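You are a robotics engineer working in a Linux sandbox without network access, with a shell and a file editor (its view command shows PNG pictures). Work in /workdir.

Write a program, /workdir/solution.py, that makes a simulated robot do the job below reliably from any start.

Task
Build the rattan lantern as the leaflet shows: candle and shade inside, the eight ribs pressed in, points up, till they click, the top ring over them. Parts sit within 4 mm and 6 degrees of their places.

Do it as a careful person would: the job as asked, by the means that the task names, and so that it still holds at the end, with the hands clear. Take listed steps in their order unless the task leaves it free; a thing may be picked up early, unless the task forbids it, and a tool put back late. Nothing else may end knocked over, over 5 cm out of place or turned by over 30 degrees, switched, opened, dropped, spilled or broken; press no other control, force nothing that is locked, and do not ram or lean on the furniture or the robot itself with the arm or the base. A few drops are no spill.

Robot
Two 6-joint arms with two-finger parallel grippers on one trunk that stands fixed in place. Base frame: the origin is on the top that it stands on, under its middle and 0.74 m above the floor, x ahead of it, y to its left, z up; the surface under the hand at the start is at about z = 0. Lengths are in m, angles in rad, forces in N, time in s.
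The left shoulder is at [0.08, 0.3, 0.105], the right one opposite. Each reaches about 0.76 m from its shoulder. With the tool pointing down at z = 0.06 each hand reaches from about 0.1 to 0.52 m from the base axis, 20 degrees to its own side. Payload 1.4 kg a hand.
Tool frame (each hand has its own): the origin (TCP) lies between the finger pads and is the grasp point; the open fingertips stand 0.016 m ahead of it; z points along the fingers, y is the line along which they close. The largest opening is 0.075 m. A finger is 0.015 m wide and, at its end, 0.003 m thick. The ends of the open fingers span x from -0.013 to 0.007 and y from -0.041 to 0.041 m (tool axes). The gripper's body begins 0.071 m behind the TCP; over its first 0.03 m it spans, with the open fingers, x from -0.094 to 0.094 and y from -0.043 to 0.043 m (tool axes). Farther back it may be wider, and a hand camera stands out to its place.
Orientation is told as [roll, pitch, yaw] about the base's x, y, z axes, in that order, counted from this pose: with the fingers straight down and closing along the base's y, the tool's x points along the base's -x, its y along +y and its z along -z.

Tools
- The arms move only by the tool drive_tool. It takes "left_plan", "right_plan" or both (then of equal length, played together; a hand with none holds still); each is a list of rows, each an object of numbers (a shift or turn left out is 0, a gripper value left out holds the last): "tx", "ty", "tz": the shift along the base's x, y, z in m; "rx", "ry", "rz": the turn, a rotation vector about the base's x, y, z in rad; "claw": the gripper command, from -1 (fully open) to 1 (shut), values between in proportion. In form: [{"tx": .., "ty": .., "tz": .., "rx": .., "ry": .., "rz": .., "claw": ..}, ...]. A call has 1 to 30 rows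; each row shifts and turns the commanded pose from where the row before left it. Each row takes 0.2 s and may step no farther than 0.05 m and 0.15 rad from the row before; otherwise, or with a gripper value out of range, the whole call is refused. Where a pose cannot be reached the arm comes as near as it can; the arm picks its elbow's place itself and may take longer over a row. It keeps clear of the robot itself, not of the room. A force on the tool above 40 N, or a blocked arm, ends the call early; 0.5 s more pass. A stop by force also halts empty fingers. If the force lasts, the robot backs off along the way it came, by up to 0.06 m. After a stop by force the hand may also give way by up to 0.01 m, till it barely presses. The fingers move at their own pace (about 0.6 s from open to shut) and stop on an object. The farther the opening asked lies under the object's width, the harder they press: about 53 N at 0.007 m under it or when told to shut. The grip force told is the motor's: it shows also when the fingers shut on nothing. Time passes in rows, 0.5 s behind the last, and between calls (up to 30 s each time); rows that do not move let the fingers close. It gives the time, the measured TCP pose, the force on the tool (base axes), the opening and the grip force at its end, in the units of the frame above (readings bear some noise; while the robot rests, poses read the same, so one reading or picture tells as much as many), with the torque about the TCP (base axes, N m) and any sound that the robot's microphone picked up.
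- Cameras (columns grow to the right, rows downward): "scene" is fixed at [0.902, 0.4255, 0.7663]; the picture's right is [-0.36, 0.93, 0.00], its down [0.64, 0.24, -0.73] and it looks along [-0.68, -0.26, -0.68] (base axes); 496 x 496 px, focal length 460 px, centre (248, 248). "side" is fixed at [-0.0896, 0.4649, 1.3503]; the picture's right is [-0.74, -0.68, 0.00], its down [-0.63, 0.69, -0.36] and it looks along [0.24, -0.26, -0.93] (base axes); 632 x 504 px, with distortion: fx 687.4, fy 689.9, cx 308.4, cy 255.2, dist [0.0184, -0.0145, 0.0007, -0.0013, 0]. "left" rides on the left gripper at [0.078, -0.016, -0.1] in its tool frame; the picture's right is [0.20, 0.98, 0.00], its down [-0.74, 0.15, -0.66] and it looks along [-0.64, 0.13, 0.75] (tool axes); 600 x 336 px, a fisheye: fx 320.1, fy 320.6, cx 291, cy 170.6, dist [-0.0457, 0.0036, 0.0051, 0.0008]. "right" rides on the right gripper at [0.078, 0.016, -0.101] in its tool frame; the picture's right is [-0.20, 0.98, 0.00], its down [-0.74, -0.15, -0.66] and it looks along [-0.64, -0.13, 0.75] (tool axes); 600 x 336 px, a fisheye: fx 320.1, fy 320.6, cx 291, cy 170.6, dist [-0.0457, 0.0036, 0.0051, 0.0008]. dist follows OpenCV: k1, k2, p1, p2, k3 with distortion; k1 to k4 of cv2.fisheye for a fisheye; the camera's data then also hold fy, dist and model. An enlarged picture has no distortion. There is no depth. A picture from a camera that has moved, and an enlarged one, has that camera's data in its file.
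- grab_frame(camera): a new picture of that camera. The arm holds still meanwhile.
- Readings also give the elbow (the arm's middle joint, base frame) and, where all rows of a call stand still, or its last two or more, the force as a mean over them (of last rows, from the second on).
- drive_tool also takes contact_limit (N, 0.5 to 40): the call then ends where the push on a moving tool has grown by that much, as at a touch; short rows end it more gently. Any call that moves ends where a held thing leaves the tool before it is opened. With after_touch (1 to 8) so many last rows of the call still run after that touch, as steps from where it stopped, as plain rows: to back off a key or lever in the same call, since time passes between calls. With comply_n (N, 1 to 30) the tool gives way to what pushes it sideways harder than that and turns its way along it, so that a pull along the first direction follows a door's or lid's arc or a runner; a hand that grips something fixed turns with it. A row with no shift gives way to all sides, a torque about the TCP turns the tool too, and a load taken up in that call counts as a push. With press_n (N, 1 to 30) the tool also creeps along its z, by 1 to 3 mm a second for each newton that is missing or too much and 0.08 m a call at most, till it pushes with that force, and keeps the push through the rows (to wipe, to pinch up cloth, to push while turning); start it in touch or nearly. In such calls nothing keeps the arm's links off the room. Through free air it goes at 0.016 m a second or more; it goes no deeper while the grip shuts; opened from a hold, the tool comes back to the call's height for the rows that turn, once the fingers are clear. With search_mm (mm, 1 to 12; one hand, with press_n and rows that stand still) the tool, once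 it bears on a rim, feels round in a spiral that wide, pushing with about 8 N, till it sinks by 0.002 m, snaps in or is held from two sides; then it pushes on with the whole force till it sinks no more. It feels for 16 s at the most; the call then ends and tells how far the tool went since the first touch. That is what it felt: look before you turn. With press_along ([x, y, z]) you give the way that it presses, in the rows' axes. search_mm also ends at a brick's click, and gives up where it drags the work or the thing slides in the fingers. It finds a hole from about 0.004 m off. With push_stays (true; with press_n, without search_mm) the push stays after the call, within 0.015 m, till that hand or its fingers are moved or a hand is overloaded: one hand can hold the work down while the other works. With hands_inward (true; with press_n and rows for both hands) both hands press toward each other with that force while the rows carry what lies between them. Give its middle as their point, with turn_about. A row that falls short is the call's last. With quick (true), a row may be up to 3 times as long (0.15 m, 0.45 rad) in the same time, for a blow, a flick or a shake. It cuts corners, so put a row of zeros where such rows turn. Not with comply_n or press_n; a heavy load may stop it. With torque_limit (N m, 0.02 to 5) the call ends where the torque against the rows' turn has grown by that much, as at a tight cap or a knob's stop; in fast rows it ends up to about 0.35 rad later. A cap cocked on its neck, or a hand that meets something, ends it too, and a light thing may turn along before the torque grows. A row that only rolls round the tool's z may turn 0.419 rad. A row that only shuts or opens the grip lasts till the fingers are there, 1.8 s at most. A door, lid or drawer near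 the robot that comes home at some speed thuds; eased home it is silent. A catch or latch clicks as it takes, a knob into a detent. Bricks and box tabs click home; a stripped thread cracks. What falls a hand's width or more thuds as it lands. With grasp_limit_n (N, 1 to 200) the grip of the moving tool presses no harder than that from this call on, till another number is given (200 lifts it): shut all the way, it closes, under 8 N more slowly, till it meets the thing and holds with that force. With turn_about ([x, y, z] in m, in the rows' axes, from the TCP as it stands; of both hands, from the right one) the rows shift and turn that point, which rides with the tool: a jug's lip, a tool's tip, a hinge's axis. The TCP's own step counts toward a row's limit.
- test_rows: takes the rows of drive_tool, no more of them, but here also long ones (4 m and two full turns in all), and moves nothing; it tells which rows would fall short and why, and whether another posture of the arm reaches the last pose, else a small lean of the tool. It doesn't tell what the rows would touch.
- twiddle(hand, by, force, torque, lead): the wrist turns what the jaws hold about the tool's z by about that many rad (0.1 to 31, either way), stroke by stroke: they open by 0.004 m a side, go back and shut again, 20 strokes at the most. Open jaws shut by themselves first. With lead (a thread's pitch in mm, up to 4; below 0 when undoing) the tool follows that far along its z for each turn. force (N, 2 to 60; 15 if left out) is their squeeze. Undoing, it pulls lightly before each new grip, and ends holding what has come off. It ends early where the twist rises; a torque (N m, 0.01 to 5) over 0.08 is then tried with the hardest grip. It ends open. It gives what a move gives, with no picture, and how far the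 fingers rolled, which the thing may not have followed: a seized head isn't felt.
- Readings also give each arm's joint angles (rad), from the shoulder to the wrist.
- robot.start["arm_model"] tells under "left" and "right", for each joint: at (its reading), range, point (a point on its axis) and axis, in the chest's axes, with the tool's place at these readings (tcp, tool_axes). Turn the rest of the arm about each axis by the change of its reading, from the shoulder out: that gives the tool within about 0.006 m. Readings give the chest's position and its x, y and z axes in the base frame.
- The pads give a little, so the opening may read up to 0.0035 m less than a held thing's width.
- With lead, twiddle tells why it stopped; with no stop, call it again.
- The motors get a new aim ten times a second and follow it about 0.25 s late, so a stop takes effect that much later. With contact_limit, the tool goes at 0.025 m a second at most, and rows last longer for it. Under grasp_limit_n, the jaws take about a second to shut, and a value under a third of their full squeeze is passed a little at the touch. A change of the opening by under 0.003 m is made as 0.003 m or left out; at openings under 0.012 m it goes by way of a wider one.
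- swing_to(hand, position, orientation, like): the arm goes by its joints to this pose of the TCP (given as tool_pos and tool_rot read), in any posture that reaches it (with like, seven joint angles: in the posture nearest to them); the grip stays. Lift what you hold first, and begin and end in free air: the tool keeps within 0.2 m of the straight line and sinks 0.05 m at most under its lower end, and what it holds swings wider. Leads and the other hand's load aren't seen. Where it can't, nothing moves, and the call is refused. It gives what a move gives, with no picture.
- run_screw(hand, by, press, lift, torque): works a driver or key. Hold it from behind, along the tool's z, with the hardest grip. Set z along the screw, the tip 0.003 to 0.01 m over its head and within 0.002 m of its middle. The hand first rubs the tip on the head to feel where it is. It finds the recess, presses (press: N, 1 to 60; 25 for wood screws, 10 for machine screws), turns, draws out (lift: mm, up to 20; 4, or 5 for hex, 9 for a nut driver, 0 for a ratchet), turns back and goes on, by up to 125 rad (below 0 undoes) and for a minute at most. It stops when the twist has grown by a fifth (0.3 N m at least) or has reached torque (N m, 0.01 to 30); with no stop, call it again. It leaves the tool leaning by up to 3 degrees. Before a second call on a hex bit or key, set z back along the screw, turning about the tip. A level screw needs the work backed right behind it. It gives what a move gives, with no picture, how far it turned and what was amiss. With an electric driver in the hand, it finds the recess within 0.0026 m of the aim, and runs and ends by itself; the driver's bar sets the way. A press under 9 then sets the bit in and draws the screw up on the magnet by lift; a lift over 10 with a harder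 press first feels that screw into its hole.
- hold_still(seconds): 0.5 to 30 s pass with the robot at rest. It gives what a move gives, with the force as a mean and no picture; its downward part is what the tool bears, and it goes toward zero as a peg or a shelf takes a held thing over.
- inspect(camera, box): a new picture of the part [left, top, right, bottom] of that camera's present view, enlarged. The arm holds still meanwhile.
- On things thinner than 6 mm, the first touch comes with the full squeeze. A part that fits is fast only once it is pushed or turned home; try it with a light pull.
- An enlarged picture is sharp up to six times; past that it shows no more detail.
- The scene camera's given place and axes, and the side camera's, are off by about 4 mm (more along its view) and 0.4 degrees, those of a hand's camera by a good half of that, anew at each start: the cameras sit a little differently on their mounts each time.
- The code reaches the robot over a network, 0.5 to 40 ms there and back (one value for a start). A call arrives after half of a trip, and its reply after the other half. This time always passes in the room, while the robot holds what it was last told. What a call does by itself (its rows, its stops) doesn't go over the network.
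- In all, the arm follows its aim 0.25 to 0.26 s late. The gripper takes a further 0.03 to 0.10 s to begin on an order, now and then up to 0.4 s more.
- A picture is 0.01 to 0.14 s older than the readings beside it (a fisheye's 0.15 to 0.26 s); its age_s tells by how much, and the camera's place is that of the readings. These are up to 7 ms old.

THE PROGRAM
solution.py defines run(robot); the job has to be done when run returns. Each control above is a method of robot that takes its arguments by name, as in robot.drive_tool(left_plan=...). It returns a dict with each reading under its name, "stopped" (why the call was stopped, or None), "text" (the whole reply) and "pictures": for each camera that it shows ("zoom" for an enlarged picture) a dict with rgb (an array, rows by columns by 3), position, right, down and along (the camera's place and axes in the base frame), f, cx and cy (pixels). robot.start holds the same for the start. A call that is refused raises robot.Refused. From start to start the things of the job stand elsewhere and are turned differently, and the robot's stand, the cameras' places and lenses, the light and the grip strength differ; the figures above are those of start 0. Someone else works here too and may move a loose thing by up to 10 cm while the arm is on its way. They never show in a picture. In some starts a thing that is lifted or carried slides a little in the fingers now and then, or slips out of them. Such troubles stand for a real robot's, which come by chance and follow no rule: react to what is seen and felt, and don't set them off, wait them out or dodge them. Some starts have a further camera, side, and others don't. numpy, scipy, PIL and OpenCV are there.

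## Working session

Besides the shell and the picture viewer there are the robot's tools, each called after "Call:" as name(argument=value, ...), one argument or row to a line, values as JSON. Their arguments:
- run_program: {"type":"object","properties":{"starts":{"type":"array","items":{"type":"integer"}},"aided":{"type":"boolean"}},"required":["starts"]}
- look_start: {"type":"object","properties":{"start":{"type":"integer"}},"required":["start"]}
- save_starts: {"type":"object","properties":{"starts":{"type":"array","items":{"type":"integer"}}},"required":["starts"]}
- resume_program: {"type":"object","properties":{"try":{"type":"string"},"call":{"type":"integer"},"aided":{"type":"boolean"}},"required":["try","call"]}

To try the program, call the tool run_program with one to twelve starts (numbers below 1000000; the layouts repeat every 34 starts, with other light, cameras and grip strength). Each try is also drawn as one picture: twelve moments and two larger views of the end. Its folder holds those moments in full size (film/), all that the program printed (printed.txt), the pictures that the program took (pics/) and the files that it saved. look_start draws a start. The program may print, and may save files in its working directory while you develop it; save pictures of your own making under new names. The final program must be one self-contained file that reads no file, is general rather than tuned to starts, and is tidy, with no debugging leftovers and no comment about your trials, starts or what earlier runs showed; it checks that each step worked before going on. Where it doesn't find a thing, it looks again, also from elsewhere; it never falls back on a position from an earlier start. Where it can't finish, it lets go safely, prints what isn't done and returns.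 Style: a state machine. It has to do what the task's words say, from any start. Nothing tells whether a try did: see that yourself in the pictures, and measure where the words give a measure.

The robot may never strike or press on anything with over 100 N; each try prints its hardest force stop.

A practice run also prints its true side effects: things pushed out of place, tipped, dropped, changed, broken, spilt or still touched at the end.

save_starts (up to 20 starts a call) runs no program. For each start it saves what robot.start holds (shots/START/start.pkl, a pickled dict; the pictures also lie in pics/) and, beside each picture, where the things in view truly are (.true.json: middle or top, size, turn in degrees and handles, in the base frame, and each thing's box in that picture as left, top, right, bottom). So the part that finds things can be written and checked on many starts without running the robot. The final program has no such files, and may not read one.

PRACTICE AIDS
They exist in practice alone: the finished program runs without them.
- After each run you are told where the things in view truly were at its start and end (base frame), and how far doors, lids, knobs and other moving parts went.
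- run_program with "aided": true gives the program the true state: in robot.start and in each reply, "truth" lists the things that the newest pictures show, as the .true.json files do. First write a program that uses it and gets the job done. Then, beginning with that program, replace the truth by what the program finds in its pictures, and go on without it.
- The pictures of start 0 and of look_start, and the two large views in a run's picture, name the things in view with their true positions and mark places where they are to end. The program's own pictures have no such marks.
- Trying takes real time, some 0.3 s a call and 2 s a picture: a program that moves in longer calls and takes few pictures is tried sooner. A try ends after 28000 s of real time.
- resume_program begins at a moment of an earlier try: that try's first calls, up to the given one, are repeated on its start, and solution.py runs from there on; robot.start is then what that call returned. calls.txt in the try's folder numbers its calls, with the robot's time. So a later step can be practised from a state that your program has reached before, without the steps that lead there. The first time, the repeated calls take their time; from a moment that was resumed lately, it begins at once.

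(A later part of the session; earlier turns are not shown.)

Call:
run_program(
  starts=[10200,10203,10204,10206,10212,10215,10218,10219,10226,10228,10230,10231],
)

```text
start 10200: the program ran to its end; ended at 802 s after 763 calls; force stops 0; side effects: none; picture: runs/063_start10200/film.png
truly, at the start (base frame, m): battery candle middle [0.251, 0.382, 0.047], turned -117.0 degrees; woven shade middle [0.229, 0.511, 0.062], turned 80.0 degrees; top ring middle [0.395, 0.345, 0.017], turned -90.0 degrees; cane rib middle [0.285, -0.04, 0.084], turned -90.0 degrees; cane rib middle [0.285, -0.095, 0.084], turned -90.0 degrees; cane rib middle [0.285, -0.15, 0.084], turned -90.0 degrees; cane rib middle [0.285, -0.205, 0.084], turned -90.0 degrees; cane rib middle [0.37, -0.04, 0.084], turned -90.0 degrees; cane rib middle [0.37, -0.095, 0.084], turned -90.0 degrees; cane rib middle [0.37, -0.15, 0.084], turned -90.0 degrees; cane rib middle [0.37, -0.205, 0.084], turned -90.0 degrees; lantern base middle [0.32, 0.15, 0.024], turned -90.0 degrees; lantern work board middle [0.34, 0.15, 0.018], turned -90.0 degrees; leaflet middle [0.626, 0.228, 0.133], turned -88.0 degrees; teal work t-shirt middle [0.466, 0.698, 0.046], its own corners (two of the hem, then the upper outer ends) [[0.509, 0.797, 0.002], [0.49, 0.765, 0.002], [0.426, 0.795, 0.031], [0.44, 0.794, 0.004]], the middle of its top edge [0.445, 0.64, 0.079], 12% lying open
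truly, at the end (base frame, m): battery candle middle [0.323, 0.15, 0.069], turned 162.0 degrees; woven shade middle [0.323, 0.152, 0.084], turned -2.0 degrees; top ring middle [0.321, 0.15, 0.144], turned -135.0 degrees; cane rib middle [0.379, 0.15, 0.092], turned -30.0 degrees; cane rib middle [0.362, 0.11, 0.092], turned -72.0 degrees; cane rib middle [0.265, 0.15, 0.092], turned -32.0 degrees; cane rib middle [0.282, 0.11, 0.092], turned -40.0 degrees; cane rib middle [0.362, 0.19, 0.092], turned -53.0 degrees; cane rib middle [0.322, 0.093, 0.092], turned -107.0 degrees; cane rib middle [0.282, 0.19, 0.092], turned -21.0 degrees; cane rib middle [0.322, 0.207, 0.092], turned -15.0 degrees; lantern base middle [0.322, 0.15, 0.024], turned -90.0 degrees; lantern work board middle [0.34, 0.15, 0.018], turned -90.0 degrees; teal work t-shirt middle [0.466, 0.698, 0.046], its own corners (two of the hem, then the upper outer ends) [[0.509, 0.797, 0.002], [0.49, 0.765, 0.002], [0.426, 0.795, 0.031], [0.44, 0.794, 0.004]], the middle of its top edge [0.445, 0.64, 0.079], 12% lying open
The lantern is built, and all its ribs were heard to click.

start 10203: the program ran to its end; ended at 767 s after 736 calls; force stops 0; side effects: none; picture: runs/063_start10203/film.png
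truly, at the start (base frame, m): battery candle middle [0.262, 0.383, 0.047], turned 55.0 degrees; woven shade middle [0.28, 0.586, 0.058], turned 90.0 degrees; top ring middle [0.395, 0.345, 0.017], turned -90.0 degrees; cane rib middle [0.285, -0.04, 0.084], turned -90.0 degrees; cane rib middle [0.285, -0.095, 0.084], turned -90.0 degrees; cane rib middle [0.285, -0.15, 0.084], turned -90.0 degrees; cane rib middle [0.285, -0.205, 0.084], turned -90.0 degrees; cane rib middle [0.37, -0.04, 0.084], turned -90.0 degrees; cane rib middle [0.37, -0.095, 0.084], turned -90.0 degrees; cane rib middle [0.37, -0.15, 0.084], turned -90.0 degrees; cane rib middle [0.37, -0.205, 0.084], turned -90.0 degrees; lantern base middle [0.32, 0.15, 0.024], turned -90.0 degrees; lantern work board middle [0.34, 0.15, 0.018], turned -90.0 degrees; leaflet middle [0.599, 0.068, 0.133], turned -90.0 degrees; teal work t-shirt middle [0.466, 0.698, 0.046], its own corners (two of the hem, then the upper outer ends) [[0.509, 0.797, 0.002], [0.49, 0.765, 0.002], [0.426, 0.795, 0.031], [0.44, 0.794, 0.004]], the middle of its top edge [0.445, 0.64, 0.079], 12% lying open
truly, at the end (base frame, m): battery candle middle [0.321, 0.15, 0.069], turned -24.0 degrees; woven shade middle [0.322, 0.149, 0.084], turned 6.0 degrees; top ring middle [0.321, 0.15, 0.144], turned -134.0 degrees; cane rib middle [0.361, 0.11, 0.092], turned -71.0 degrees; cane rib middle [0.263, 0.149, 0.092], turned -30.0 degrees; cane rib middle [0.321, 0.093, 0.092], turned -91.0 degrees; cane rib middle [0.28, 0.109, 0.092], turned -50.0 degrees; cane rib middle [0.377, 0.15, 0.092], turned -36.0 degrees; cane rib middle [0.28, 0.19, 0.092], turned -29.0 degrees; cane rib middle [0.36, 0.19, 0.092], turned -72.0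 degrees; cane rib middle [0.32, 0.207, 0.092], turned -17.0 degrees; lantern base middle [0.32, 0.15, 0.024], turned -90.0 degrees; lantern work board middle [0.34, 0.15, 0.018], turned -90.0 degrees; teal work t-shirt middle [0.466, 0.698, 0.046], its own corners (two of the hem, then the upper outer ends) [[0.509, 0.797, 0.002], [0.49, 0.765, 0.002], [0.426, 0.795, 0.031], [0.44, 0.794, 0.004]], the middle of its top edge [0.445, 0.64, 0.079], 12% lying open
The lantern is built, and all its ribs were heard to click.

start 10204: the program ran to its end; ended at 888 s after 843 calls; force stops 0; side effects: none; picture: runs/063_start10204/film.png
truly, at the start (base frame, m): battery candle middle [0.223, 0.351, 0.047], turned 127.0 degrees; woven shade middle [0.23, 0.499, 0.062], turned 135.0 degrees; top ring middle [0.395, 0.345, 0.017], turned -90.0 degrees; cane rib middle [0.285, -0.04, 0.084], turned -90.0 degrees; cane rib middle [0.285, -0.095, 0.084], turned -90.0 degrees; cane rib middle [0.285, -0.15, 0.084], turned -90.0 degrees; cane rib middle [0.285, -0.205, 0.084], turned -90.0 degrees; cane rib middle [0.37, -0.04, 0.084], turned -90.0 degrees; cane rib middle [0.37, -0.095, 0.084], turned -90.0 degrees; cane rib middle [0.37, -0.15, 0.084], turned -90.0 degrees; cane rib middle [0.37, -0.205, 0.084], turned -90.0 degrees; lantern base middle [0.32, 0.15, 0.024], turned -90.0 degrees; leaflet middle [0.626, 0.242, 0.133], turned -86.0 degrees; lantern work board middle [0.34, 0.15, 0.018], turned -90.0 degrees; teal work t-shirt middle [0.466, 0.698, 0.046], its own corners (two of the hem, then the upper outer ends) [[0.509, 0.797, 0.002], [0.49, 0.765, 0.002], [0.426, 0.795, 0.031], [0.44, 0.794, 0.004]], the middle of its top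 edge [0.445, 0.64, 0.079], 12% lying open
truly, at the end (base frame, m): battery candle middle [0.322, 0.15, 0.069], turned 48.0 degrees; woven shade middle [0.32, 0.152, 0.084], turned 25.0 degrees; top ring middle [0.322, 0.15, 0.144], turned -135.0 degrees; cane rib middle [0.378, 0.15, 0.092], turned -30.0 degrees; cane rib middle [0.361, 0.11, 0.092], turned -73.0 degrees; cane rib middle [0.361, 0.19, 0.092], turned -57.0 degrees; cane rib middle [0.28, 0.109, 0.092], turned -40.0 degrees; cane rib middle [0.321, 0.093, 0.092], turned -119.0 degrees; cane rib middle [0.264, 0.15, 0.092], turned -39.0 degrees; cane rib middle [0.28, 0.19, 0.092], turned -23.0 degrees; cane rib middle [0.32, 0.207, 0.092], turned -10.0 degrees; lantern base middle [0.321, 0.15, 0.024], turned -90.0 degrees; lantern work board middle [0.34, 0.15, 0.018], turned -90.0 degrees; teal work t-shirt middle [0.466, 0.698, 0.046], its own corners (two of the hem, then the upper outer ends) [[0.509, 0.797, 0.002], [0.49, 0.765, 0.002], [0.426, 0.795, 0.031], [0.44, 0.794, 0.004]], the middle of its top edge [0.445, 0.64, 0.079], 12% lying open
grasp: the left arm stopped in row 9 (left hand): the held thing left the tool; the commanded pose is now the measured one
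The lantern is built, and all its ribs were heard to click.

start 10206: the program ran to its end; ended at 706 s after 681 calls; force stops 0; side effects: none; picture: runs/063_start10206/film.png
truly, at the start (base frame, m): battery candle middle [0.268, 0.343, 0.047], turned -38.0 degrees; woven shade middle [0.31, 0.485, 0.062], turned -90.0 degrees; top ring middle [0.395, 0.345, 0.017], turned -90.0 degrees; cane rib middle [0.285, -0.04, 0.084], turned -90.0 degrees; cane rib middle [0.285, -0.095, 0.084], turned -90.0 degrees; cane rib middle [0.285, -0.15, 0.084], turned -90.0 degrees; cane rib middle [0.285, -0.205, 0.084], turned -90.0 degrees; cane rib middle [0.37, -0.04, 0.084], turned -90.0 degrees; cane rib middle [0.37, -0.095, 0.084], turned -90.0 degrees; cane rib middle [0.37, -0.15, 0.084], turned -90.0 degrees; cane rib middle [0.37, -0.205, 0.084], turned -90.0 degrees; lantern base middle [0.32, 0.15, 0.024], turned -90.0 degrees; leaflet middle [0.611, 0.228, 0.133], turned -87.0 degrees; lantern work board middle [0.34, 0.15, 0.018], turned -90.0 degrees; teal work t-shirt middle [0.466, 0.698, 0.046], its own corners (two of the hem, then the upper outer ends) [[0.509, 0.797, 0.002], [0.49, 0.765, 0.002], [0.426, 0.795, 0.031], [0.44, 0.794, 0.004]], the middle of its top edge [0.445, 0.64, 0.079], 12% lying open
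truly, at the end (base frame, m): battery candle middle [0.322, 0.15, 0.069], turned -109.0 degrees; woven shade middle [0.322, 0.151, 0.084], turned -152.0 degrees; top ring middle [0.321, 0.151, 0.144], turned -135.0 degrees; cane rib middle [0.361, 0.11, 0.092], turned -72.0 degrees; cane rib middle [0.264, 0.15, 0.092], turned -31.0 degrees; cane rib middle [0.32, 0.093, 0.092], turned -101.0 degrees; cane rib middle [0.28, 0.11, 0.092], turned -41.0 degrees; cane rib middle [0.378, 0.15, 0.092], turned -38.0 degrees; cane rib middle [0.361, 0.19, 0.092], turned -71.0 degrees; cane rib middle [0.321, 0.207, 0.092], turned -20.0 degrees; cane rib middle [0.281, 0.191, 0.092], turned -1.0 degrees; lantern base middle [0.321, 0.15, 0.024], turned -90.0 degrees; lantern work board middle [0.34, 0.15, 0.018], turned -90.0 degrees; teal work t-shirt middle [0.466, 0.698, 0.046], its own corners (two of the hem, then the upper outer ends) [[0.509, 0.797, 0.002], [0.49, 0.765, 0.002], [0.426, 0.795, 0.031], [0.44, 0.794, 0.004]], the middle of its top edge [0.445, 0.64, 0.079], 12% lying open; leaflet middle [0.611, 0.228, 0.133], turned -87.0 degrees
The lantern is built, and all its ribs were heard to click.

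start 10212: the program ran to its end; ended at 751 s after 722 calls; force stops 0; side effects: none; picture: runs/063_start10212/film.png
truly, at the start (base frame, m): battery candle middle [0.159, -0.01, 0.038], turned 82.0 degrees; woven shade middle [0.21, 0.191, 0.062], turned -20.0 degrees; top ring middle [0.365, 0.117, 0.017], turned -97.0 degrees; cane rib middle [0.285, -0.34, 0.084], turned -90.0 degrees; cane rib middle [0.285, -0.395, 0.084], turned -90.0 degrees; cane rib middle [0.285, -0.45, 0.084], turned -90.0 degrees; cane rib middle [0.285, -0.505, 0.084], turned -90.0 degrees; cane rib middle [0.37, -0.34, 0.084], turned -90.0 degrees; cane rib middle [0.37, -0.395, 0.084], turned -90.0 degrees; cane rib middle [0.37, -0.45, 0.084], turned -90.0 degrees; cane rib middle [0.37, -0.505, 0.084], turned -90.0 degrees; teal work t-shirt middle [0.466, 0.398, 0.046], its own corners (two of the hem, then the upper outer ends) [[0.509, 0.497, 0.002], [0.49, 0.465, 0.002], [0.426, 0.495, 0.031], [0.44, 0.494, 0.004]], the middle of its top edge [0.445, 0.34, 0.079], 12% lying open; lantern work board middle [0.34, -0.15, 0.018], turned -90.0 degrees; lantern base middle [0.32, -0.15, 0.024], turned -90.0 degrees
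truly, at the end (base frame, m): battery candle middle [0.322, -0.15, 0.069], turned 93.0 degrees; woven shade middle [0.323, -0.149, 0.084], turned -65.0 degrees; top ring middle [0.321, -0.15, 0.144], turned -89.0 degrees; cane rib middle [0.264, -0.15, 0.092], turned -59.0 degrees; cane rib middle [0.281, -0.19, 0.092], turned -2.0 degrees; cane rib middle [0.321, -0.093, 0.092], turned 10.0 degrees; cane rib middle [0.378, -0.15, 0.092], turned -70.0 degrees; cane rib middle [0.321, -0.207, 0.092], turned -69.0 degrees; cane rib middle [0.361, -0.19, 0.092], turned -110.0 degrees; cane rib middle [0.281, -0.11, 0.092], turned 25.0 degrees; cane rib middle [0.361, -0.11, 0.092], turned -40.0 degrees; teal work t-shirt middle [0.466, 0.398, 0.046], its own corners (two of the hem, then the upper outer ends) [[0.509, 0.497, 0.002], [0.49, 0.465, 0.002], [0.426, 0.495, 0.031], [0.44, 0.494, 0.004]], the middle of its top edge [0.445, 0.34, 0.079], 12% lying open; lantern work board middle [0.34, -0.15, 0.018], turned -90.0 degrees; lantern base middle [0.321, -0.15, 0.024], turned -90.0 degrees
The lantern is built, and all its ribs were heard to click.

start 10215: the program ran to its end; ended at 774 s after 722 calls; force stops 0; side effects: none; picture: runs/063_start10215/film.png
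truly, at the start (base frame, m): battery candle middle [0.16, 0.252, 0.038], turned 25.0 degrees; woven shade middle [0.222, 0.476, 0.062], turned -24.0 degrees; top ring middle [0.395, 0.345, 0.017], turned -90.0 degrees; cane rib middle [0.285, -0.04, 0.084], turned -90.0 degrees; cane rib middle [0.285, -0.095, 0.084], turned -90.0 degrees; cane rib middle [0.285, -0.15, 0.084], turned -90.0 degrees; cane rib middle [0.285, -0.205, 0.084], turned -90.0 degrees; cane rib middle [0.37, -0.04, 0.084], turned -90.0 degrees; cane rib middle [0.37, -0.095, 0.084], turned -90.0 degrees; cane rib middle [0.37, -0.15, 0.084], turned -90.0 degrees; cane rib middle [0.37, -0.205, 0.084], turned -90.0 degrees; lantern base middle [0.32, 0.15, 0.024], turned -90.0 degrees; lantern work board middle [0.34, 0.15, 0.018], turned -90.0 degrees; leaflet middle [0.607, 0.093, 0.133], turned -88.0 degrees; teal work t-shirt middle [0.466, 0.698, 0.046], its own corners (two of the hem, then the upper outer ends) [[0.509, 0.797, 0.002], [0.49, 0.765, 0.002], [0.426, 0.795, 0.031], [0.44, 0.794, 0.004]], the middle of its top edge [0.445, 0.64, 0.079], 12% lying open; small brown carton left bottom flap middle [0.145, 0.385, -0.212], turned to 0.0 degrees (shut 90.0, open 0.0)
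truly, at the end (base frame, m): battery candle middle [0.322, 0.149, 0.069], turned -23.0 degrees; woven shade middle [0.323, 0.15, 0.084], turned -118.0 degrees; top ring middle [0.321, 0.149, 0.144], turned -134.0 degrees; cane rib middle [0.362, 0.11, 0.092], turned -71.0 degrees; cane rib middle [0.264, 0.149, 0.092], turned -30.0 degrees; cane rib middle [0.322, 0.093, 0.092], turned -92.0 degrees; cane rib middle [0.282, 0.109, 0.092], turned -52.0 degrees; cane rib middle [0.378, 0.15, 0.092], turned -37.0 degrees; cane rib middle [0.28, 0.189, 0.092], turned -21.0 degrees; cane rib middle [0.361, 0.191, 0.092], turned -55.0 degrees; cane rib middle [0.32, 0.207, 0.092], turned -14.0 degrees; lantern base middle [0.321, 0.15, 0.024], turned -89.0 degrees; lantern work board middle [0.34, 0.15, 0.018], turned -90.0 degrees; teal work t-shirt middle [0.466, 0.698, 0.046], its own corners (two of the hem, then the upper outer ends) [[0.509, 0.797, 0.002], [0.49, 0.765, 0.002], [0.426, 0.795, 0.031], [0.44, 0.794, 0.004]], the middle of its top edge [0.445, 0.64, 0.079], 12% lying open
truly, parts that move: small brown carton left bottom flap turns from 90 (shut) to 0 (open) degrees: 0 at the start, 0 to 0 on the way, 0 at the end; small brown carton back bottom flap turns from 90 (shut) to 0 (open) degrees: 0 at the start, 0 to 0 on the way, 0 at the end; small brown carton right bottom flap turns from 90 (shut) to 0 (open) degrees: -0 at the start, -0 to -0 on the way, -0 at the end; small brown carton front bottom flap turns from 90 (shut) to 0 (open) degrees: 0 at the start, 0 to 0 on the way, 0 at the end
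The lantern is built, and all its ribs were heard to click.

start 10218: the program ran to its end; ended at 810 s after 773 calls; force stops 0; side effects: none; picture: runs/063_start10218/film.png
truly, at the start (base frame, m): battery candle middle [0.161, 0.235, 0.038], turned 81.0 degrees; woven shade middle [0.267, 0.58, 0.059], turned -143.0 degrees; top ring middle [0.395, 0.345, 0.017], turned -90.0 degrees; cane rib middle [0.285, -0.04, 0.084], turned -90.0 degrees; cane rib middle [0.285, -0.095, 0.084], turned -90.0 degrees; cane rib middle [0.285, -0.15, 0.084], turned -90.0 degrees; cane rib middle [0.285, -0.205, 0.084], turned -90.0 degrees; cane rib middle [0.37, -0.04, 0.084], turned -90.0 degrees; cane rib middle [0.37, -0.095, 0.084], turned -90.0 degrees; cane rib middle [0.37, -0.15, 0.084], turned -90.0 degrees; cane rib middle [0.37, -0.205, 0.084], turned -90.0 degrees; lantern base middle [0.32, 0.15, 0.024], turned -90.0 degrees; lantern work board middle [0.34, 0.15, 0.018], turned -90.0 degrees; leaflet middle [0.62, 0.138, 0.133], turned -94.0 degrees; teal work t-shirt middle [0.466, 0.698, 0.046], its own corners (two of the hem, then the upper outer ends) [[0.509, 0.797, 0.002], [0.49, 0.765, 0.002], [0.426, 0.795, 0.031], [0.44, 0.794, 0.004]], the middle of its top edge [0.445, 0.64, 0.079], 12% lying open
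truly, at the end (base frame, m): battery candle middle [0.321, 0.149, 0.069], turned 43.0 degrees; woven shade middle [0.322, 0.148, 0.084], turned 134.0 degrees; top ring middle [0.321, 0.148, 0.144], turned -133.0 degrees; cane rib middle [0.281, 0.107, 0.092], turned -104.0 degrees; cane rib middle [0.361, 0.11, 0.092], turned -48.0 degrees; cane rib middle [0.263, 0.147, 0.092], turned -39.0 degrees; cane rib middle [0.321, 0.092, 0.092], turned -67.0 degrees; cane rib middle [0.377, 0.15, 0.092], turned -34.0 degrees; cane rib middle [0.278, 0.188, 0.092], turned -21.0 degrees; cane rib middle [0.359, 0.19, 0.092], turned -55.0 degrees; cane rib middle [0.318, 0.206, 0.092], turned -16.0 degrees; lantern base middle [0.32, 0.149, 0.024], turned -88.0 degrees; lantern work board middle [0.34, 0.15, 0.018], turned -90.0 degrees; teal work t-shirt middle [0.466, 0.698, 0.046], its own corners (two of the hem, then the upper outer ends) [[0.509, 0.797, 0.002], [0.49, 0.765, 0.002], [0.426, 0.795, 0.031], [0.44, 0.794, 0.004]], the middle of its top edge [0.445, 0.64, 0.079], 12% lying open
grasp: the left arm stopped in row 7 (left hand): the held thing left the tool; the commanded pose is now the measured one
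The lantern is built, and all its ribs were heard to click.

start 10219: the program ran to its end; ended at 849 s after 778 calls; force stops 0; side effects: none; picture: runs/063_start10219/film.png
truly, at the start (base frame, m): battery candle middle [0.238, 0.347, 0.047], turned -76.0 degrees; woven shade middle [0.244, 0.466, 0.062], turned 71.0 degrees; top ring middle [0.395, 0.295, 0.017], turned -90.0 degrees; cane rib middle [0.285, -0.09, 0.084], turned -90.0 degrees; cane rib middle [0.285, -0.145, 0.084], turned -90.0 degrees; cane rib middle [0.285, -0.2, 0.084], turned -90.0 degrees; cane rib middle [0.281, -0.261, 0.084], turned -87.0 degrees; cane rib middle [0.37, -0.09, 0.084], turned -90.0 degrees; cane rib middle [0.37, -0.145, 0.084], turned -90.0 degrees; cane rib middle [0.37, -0.2, 0.084], turned -90.0 degrees; cane rib middle [0.37, -0.255, 0.084], turned -90.0 degrees; lantern base middle [0.32, 0.1, 0.024], turned -90.0 degrees; lantern work board middle [0.34, 0.1, 0.018], turned -90.0 degrees; leaflet middle [0.604, 0.084, 0.133], turned -92.0 degrees; teal work t-shirt middle [0.466, 0.648, 0.046], its own corners (two of the hem, then the upper outer ends) [[0.509, 0.747, 0.002], [0.49, 0.715, 0.002], [0.426, 0.745, 0.031], [0.44, 0.744, 0.004]], the middle of its top edge [0.445, 0.59, 0.079], 12% lying open; small brown carton left bottom flap middle [0.145, 0.335, -0.212], turned to 0.0 degrees (shut 90.0, open 0.0)
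truly, at the end (base frame, m): battery candle middle [0.321, 0.099, 0.069], turned -165.0 degrees; woven shade middle [0.322, 0.1, 0.084], turned -21.0 degrees; top ring middle [0.32, 0.099, 0.144], turned -134.0 degrees; cane rib middle [0.279, 0.138, 0.092], turned -68.0 degrees; cane rib middle [0.377, 0.1, 0.092], turned -28.0 degrees; cane rib middle [0.321, 0.042, 0.092], turned -77.0 degrees; cane rib middle [0.281, 0.058, 0.092], turned -18.0 degrees; cane rib middle [0.361, 0.059, 0.092], turned -77.0 degrees; cane rib middle [0.359, 0.14, 0.092], turned -70.0 degrees; cane rib middle [0.263, 0.098, 0.092], turned -60.0 degrees; cane rib middle [0.319, 0.156, 0.092], turned -8.0 degrees; teal work t-shirt middle [0.466, 0.648, 0.046], its own corners (two of the hem, then the upper outer ends) [[0.509, 0.747, 0.002], [0.49, 0.715, 0.002], [0.426, 0.745, 0.031], [0.44, 0.744, 0.004]], the middle of its top edge [0.445, 0.59, 0.079], 12% lying open; lantern base middle [0.32, 0.099, 0.024], turned -89.0 degrees
truly, parts that move: small brown carton left bottom flap turns from 90 (shut) to 0 (open) degrees: 0 at the start, 0 to 0 on the way, 0 at the end; small brown carton back bottom flap turns from 90 (shut) to 0 (open) degrees: 0 at the start, 0 to 0 on the way, 0 at the end; small brown carton right bottom flap turns from 90 (shut) to 0 (open) degrees: -0 at the start, -0 to -0 on the way, -0 at the end; small brown carton front bottom flap turns from 90 (shut) to 0 (open) degrees: 0 at the start, 0 to 0 on the way, 0 at the end
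grasp: the right arm stopped in row 8 (right hand): the held thing left the tool; the commanded pose is now the measured one
The lantern is built, and all its ribs were heard to click.

start 10226: the program ran to its end; ended at 710 s after 669 calls; force stops 0; side effects: none; picture: runs/063_start10226/film.png
truly, at the start (base frame, m): battery candle middle [0.201, 0.37, 0.047], turned -73.0 degrees; woven shade middle [0.201, 0.554, 0.062], turned -142.0 degrees; top ring middle [0.335, 0.319, 0.017], turned -179.0 degrees; cane rib middle [0.235, -0.04, 0.084], turned -90.0 degrees; cane rib middle [0.235, -0.095, 0.084], turned -90.0 degrees; cane rib middle [0.235, -0.15, 0.084], turned -90.0 degrees; cane rib middle [0.235, -0.205, 0.084], turned -90.0 degrees; cane rib middle [0.32, -0.04, 0.084], turned -90.0 degrees; cane rib middle [0.32, -0.095, 0.084], turned -90.0 degrees; cane rib middle [0.32, -0.15, 0.084], turned -90.0 degrees; cane rib middle [0.32, -0.205, 0.084], turned -90.0 degrees; lantern base middle [0.27, 0.15, 0.024], turned -90.0 degrees; lantern work board middle [0.29, 0.15, 0.018], turned -90.0 degrees; leaflet middle [0.587, 0.127, 0.133], turned -90.0 degrees; teal work t-shirt middle [0.416, 0.698, 0.046], its own corners (two of the hem, then the upper outer ends) [[0.459, 0.797, 0.002], [0.44, 0.765, 0.002], [0.376, 0.795, 0.031], [0.39, 0.794, 0.004]], the middle of its top edge [0.395, 0.64, 0.079], 12% lying open
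truly, at the end (base frame, m): battery candle middle [0.271, 0.15, 0.069], turned -173.0 degrees; woven shade middle [0.273, 0.15, 0.084], turned 132.0 degrees; top ring middle [0.272, 0.15, 0.144], turned 135.0 degrees; cane rib middle [0.328, 0.149, 0.092], turned -30.0 degrees; cane rib middle [0.311, 0.109, 0.092], turned -58.0 degrees; cane rib middle [0.271, 0.092, 0.092], turned -99.0 degrees; cane rib middle [0.214, 0.149, 0.092], turned -25.0 degrees; cane rib middle [0.231, 0.19, 0.092], turned -21.0 degrees; cane rib middle [0.311, 0.19, 0.092], turned -81.0 degrees; cane rib middle [0.271, 0.206, 0.092], turned -16.0 degrees; cane rib middle [0.231, 0.109, 0.092], turned -50.0 degrees; lantern base middle [0.271, 0.149, 0.024], turned -90.0 degrees; teal work t-shirt middle [0.416, 0.698, 0.046], its own corners (two of the hem, then the upper outer ends) [[0.459, 0.797, 0.002], [0.44, 0.765, 0.002], [0.376, 0.795, 0.031], [0.39, 0.794, 0.004]], the middle of its top edge [0.395, 0.64, 0.079], 12% lying open; lantern work board middle [0.29, 0.15, 0.018], turned -90.0 degrees
The lantern is built, and all its ribs were heard to click.

start 10228: the program ran to its end; ended at 816 s after 779 calls; force stops 0; side effects: none; picture: runs/063_start10228/film.png
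truly, at the start (base frame, m): battery candle middle [0.204, 0.154, 0.047], turned 160.0 degrees; woven shade middle [0.253, 0.371, 0.062], turned -105.0 degrees; top ring middle [0.395, 0.244, 0.017], turned -90.0 degrees; cane rib middle [0.285, -0.14, 0.084], turned -90.0 degrees; cane rib middle [0.285, -0.195, 0.084], turned -90.0 degrees; cane rib middle [0.279, -0.257, 0.083], turned -34.0 degrees; cane rib middle [0.292, -0.312, 0.083], turned -103.0 degrees; cane rib middle [0.37, -0.14, 0.084], turned -90.0 degrees; cane rib middle [0.37, -0.195, 0.084], turned -90.0 degrees; cane rib middle [0.37, -0.25, 0.084], turned -90.0 degrees; cane rib middle [0.37, -0.305, 0.084], turned -90.0 degrees; lantern base middle [0.32, 0.05, 0.024], turned -90.0 degrees; leaflet middle [0.629, 0.1, 0.133], turned -90.0 degrees; lantern work board middle [0.34, 0.05, 0.018], turned -90.0 degrees; teal work t-shirt middle [0.466, 0.598, 0.046], its own corners (two of the hem, then the upper outer ends) [[0.509, 0.697, 0.002], [0.49, 0.665, 0.002], [0.426, 0.695, 0.031], [0.44, 0.694, 0.004]], the middle of its top edge [0.445, 0.54, 0.079], 12% lying open
truly, at the end (base frame, m): battery candle middle [0.323, 0.05, 0.069], turned 141.0 degrees; woven shade middle [0.323, 0.05, 0.084], turned 175.0 degrees; top ring middle [0.322, 0.05, 0.144], turned -135.0 degrees; cane rib middle [0.282, 0.09, 0.092], turned -71.0 degrees; cane rib middle [0.379, 0.05, 0.092], turned -15.0 degrees; cane rib middle [0.362, 0.009, 0.092], turned 16.0 degrees; cane rib middle [0.282, 0.01, 0.092], turned -24.0 degrees; cane rib middle [0.322, 0.107, 0.092], turned -33.0 degrees; cane rib middle [0.362, 0.09, 0.092], turned -59.0 degrees; cane rib middle [0.265, 0.05, 0.092], turned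 -100.0 degrees; cane rib middle [0.322, -0.007, 0.092], turned 1.0 degrees; teal work t-shirt middle [0.466, 0.598, 0.046], its own corners (two of the hem, then the upper outer ends) [[0.509, 0.697, 0.002], [0.49, 0.665, 0.002], [0.426, 0.695, 0.031], [0.44, 0.694, 0.004]], the middle of its top edge [0.445, 0.54, 0.079], 12% lying open
The lantern is built, and all its ribs were heard to click.

start 10230: the program ran to its end; ended at 758 s after 749 calls; force stops 0; side effects: none; picture: runs/063_start10230/film.png
truly, at the start (base frame, m): battery candle middle [0.202, 0.362, 0.047], turned 70.0 degrees; woven shade middle [0.254, 0.573, 0.06], turned 3.0 degrees; top ring middle [0.386, 0.346, 0.017], turned -90.0 degrees; cane rib middle [0.285, -0.04, 0.084], turned -90.0 degrees; cane rib middle [0.285, -0.095, 0.084], turned -90.0 degrees; cane rib middle [0.285, -0.15, 0.084], turned -90.0 degrees; cane rib middle [0.285, -0.205, 0.084], turned -90.0 degrees; cane rib middle [0.37, -0.04, 0.084], turned -90.0 degrees; cane rib middle [0.37, -0.095, 0.084], turned -90.0 degrees; cane rib middle [0.37, -0.15, 0.084], turned -90.0 degrees; cane rib middle [0.37, -0.205, 0.084], turned -90.0 degrees; lantern base middle [0.32, 0.15, 0.024], turned -90.0 degrees; lantern work board middle [0.34, 0.15, 0.018], turned -90.0 degrees; leaflet middle [0.603, 0.093, 0.133], turned -92.0 degrees; teal work t-shirt middle [0.466, 0.698, 0.046], its own corners (two of the hem, then the upper outer ends) [[0.509, 0.797, 0.002], [0.49, 0.765, 0.002], [0.426, 0.795, 0.031], [0.44, 0.794, 0.004]], the middle of its top edge [0.445, 0.64, 0.079], 12% lying open
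truly, at the end (base frame, m): battery candle middle [0.321, 0.149, 0.069], turned -20.0 degrees; woven shade middle [0.322, 0.149, 0.084], turned -75.0 degrees; top ring middle [0.32, 0.149, 0.144], turned -135.0 degrees; cane rib middle [0.361, 0.109, 0.092], turned -71.0 degrees; cane rib middle [0.263, 0.148, 0.092], turned -30.0 degrees; cane rib middle [0.321, 0.092, 0.092], turned -93.0 degrees; cane rib middle [0.28, 0.108, 0.092], turned -50.0 degrees; cane rib middle [0.377, 0.15, 0.092], turned -37.0 degrees; cane rib middle [0.36, 0.19, 0.092], turned -59.0 degrees; cane rib middle [0.279, 0.189, 0.092], turned -21.0 degrees; cane rib middle [0.32, 0.206, 0.092], turned -12.0 degrees; lantern base middle [0.32, 0.149, 0.024], turned -89.0 degrees; lantern work board middle [0.34, 0.15, 0.018], turned -90.0 degrees; teal work t-shirt middle [0.466, 0.698, 0.046], its own corners (two of the hem, then the upper outer ends) [[0.509, 0.797, 0.002], [0.49, 0.765, 0.002], [0.426, 0.795, 0.031], [0.44, 0.794, 0.004]], the middle of its top edge [0.445, 0.64, 0.079], 12% lying open
The lantern is built, and all its ribs were heard to click.

start 10231: the program ran to its end; ended at 722 s after 699 calls; force stops 0; side effects: none; picture: runs/063_start10231/film.png
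truly, at the start (base frame, m): battery candle middle [0.225, 0.347, 0.047], turned -136.0 degrees; woven shade middle [0.27, 0.504, 0.062], turned 17.0 degrees; top ring middle [0.412, 0.334, 0.017], turned -90.0 degrees; cane rib middle [0.285, -0.04, 0.084], turned -90.0 degrees; cane rib middle [0.285, -0.095, 0.084], turned -90.0 degrees; cane rib middle [0.285, -0.15, 0.084], turned -90.0 degrees; cane rib middle [0.285, -0.205, 0.084], turned -90.0 degrees; cane rib middle [0.37, -0.04, 0.084], turned -90.0 degrees; cane rib middle [0.37, -0.095, 0.084], turned -90.0 degrees; cane rib middle [0.37, -0.15, 0.084], turned -90.0 degrees; cane rib middle [0.37, -0.205, 0.084], turned -90.0 degrees; lantern base middle [0.32, 0.15, 0.024], turned -90.0 degrees; lantern work board middle [0.34, 0.15, 0.018], turned -90.0 degrees; leaflet middle [0.62, 0.1, 0.133], turned -87.0 degrees; teal work t-shirt middle [0.466, 0.698, 0.046], its own corners (two of the hem, then the upper outer ends) [[0.509, 0.797, 0.002], [0.49, 0.765, 0.002], [0.426, 0.795, 0.031], [0.44, 0.794, 0.004]], the middle of its top edge [0.445, 0.64, 0.079], 12% lying open
truly, at the end (base frame, m): battery candle middle [0.321, 0.151, 0.069], turned 153.0 degrees; woven shade middle [0.321, 0.151, 0.084], turned -56.0 degrees; top ring middle [0.319, 0.15, 0.144], turned -136.0 degrees; cane rib middle [0.36, 0.109, 0.092], turned -70.0 degrees; cane rib middle [0.263, 0.151, 0.092], turned -30.0 degrees; cane rib middle [0.319, 0.093, 0.092], turned -99.0 degrees; cane rib middle [0.279, 0.11, 0.092], turned -40.0 degrees; cane rib middle [0.377, 0.15, 0.092], turned -38.0 degrees; cane rib middle [0.36, 0.19, 0.092], turned -60.0 degrees; cane rib middle [0.28, 0.191, 0.092], turned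 -20.0 degrees; cane rib middle [0.32, 0.207, 0.092], turned -16.0 degrees; lantern base middle [0.32, 0.15, 0.024], turned -90.0 degrees; teal work t-shirt middle [0.466, 0.698, 0.046], its own corners (two of the hem, then the upper outer ends) [[0.509, 0.797, 0.002], [0.49, 0.765, 0.002], [0.426, 0.795, 0.031], [0.44, 0.794, 0.004]], the middle of its top edge [0.445, 0.64, 0.079], 12% lying open; lantern work board middle [0.34, 0.15, 0.018], turned -90.0 degrees
The lantern is built, and all its ribs were heard to click.
```

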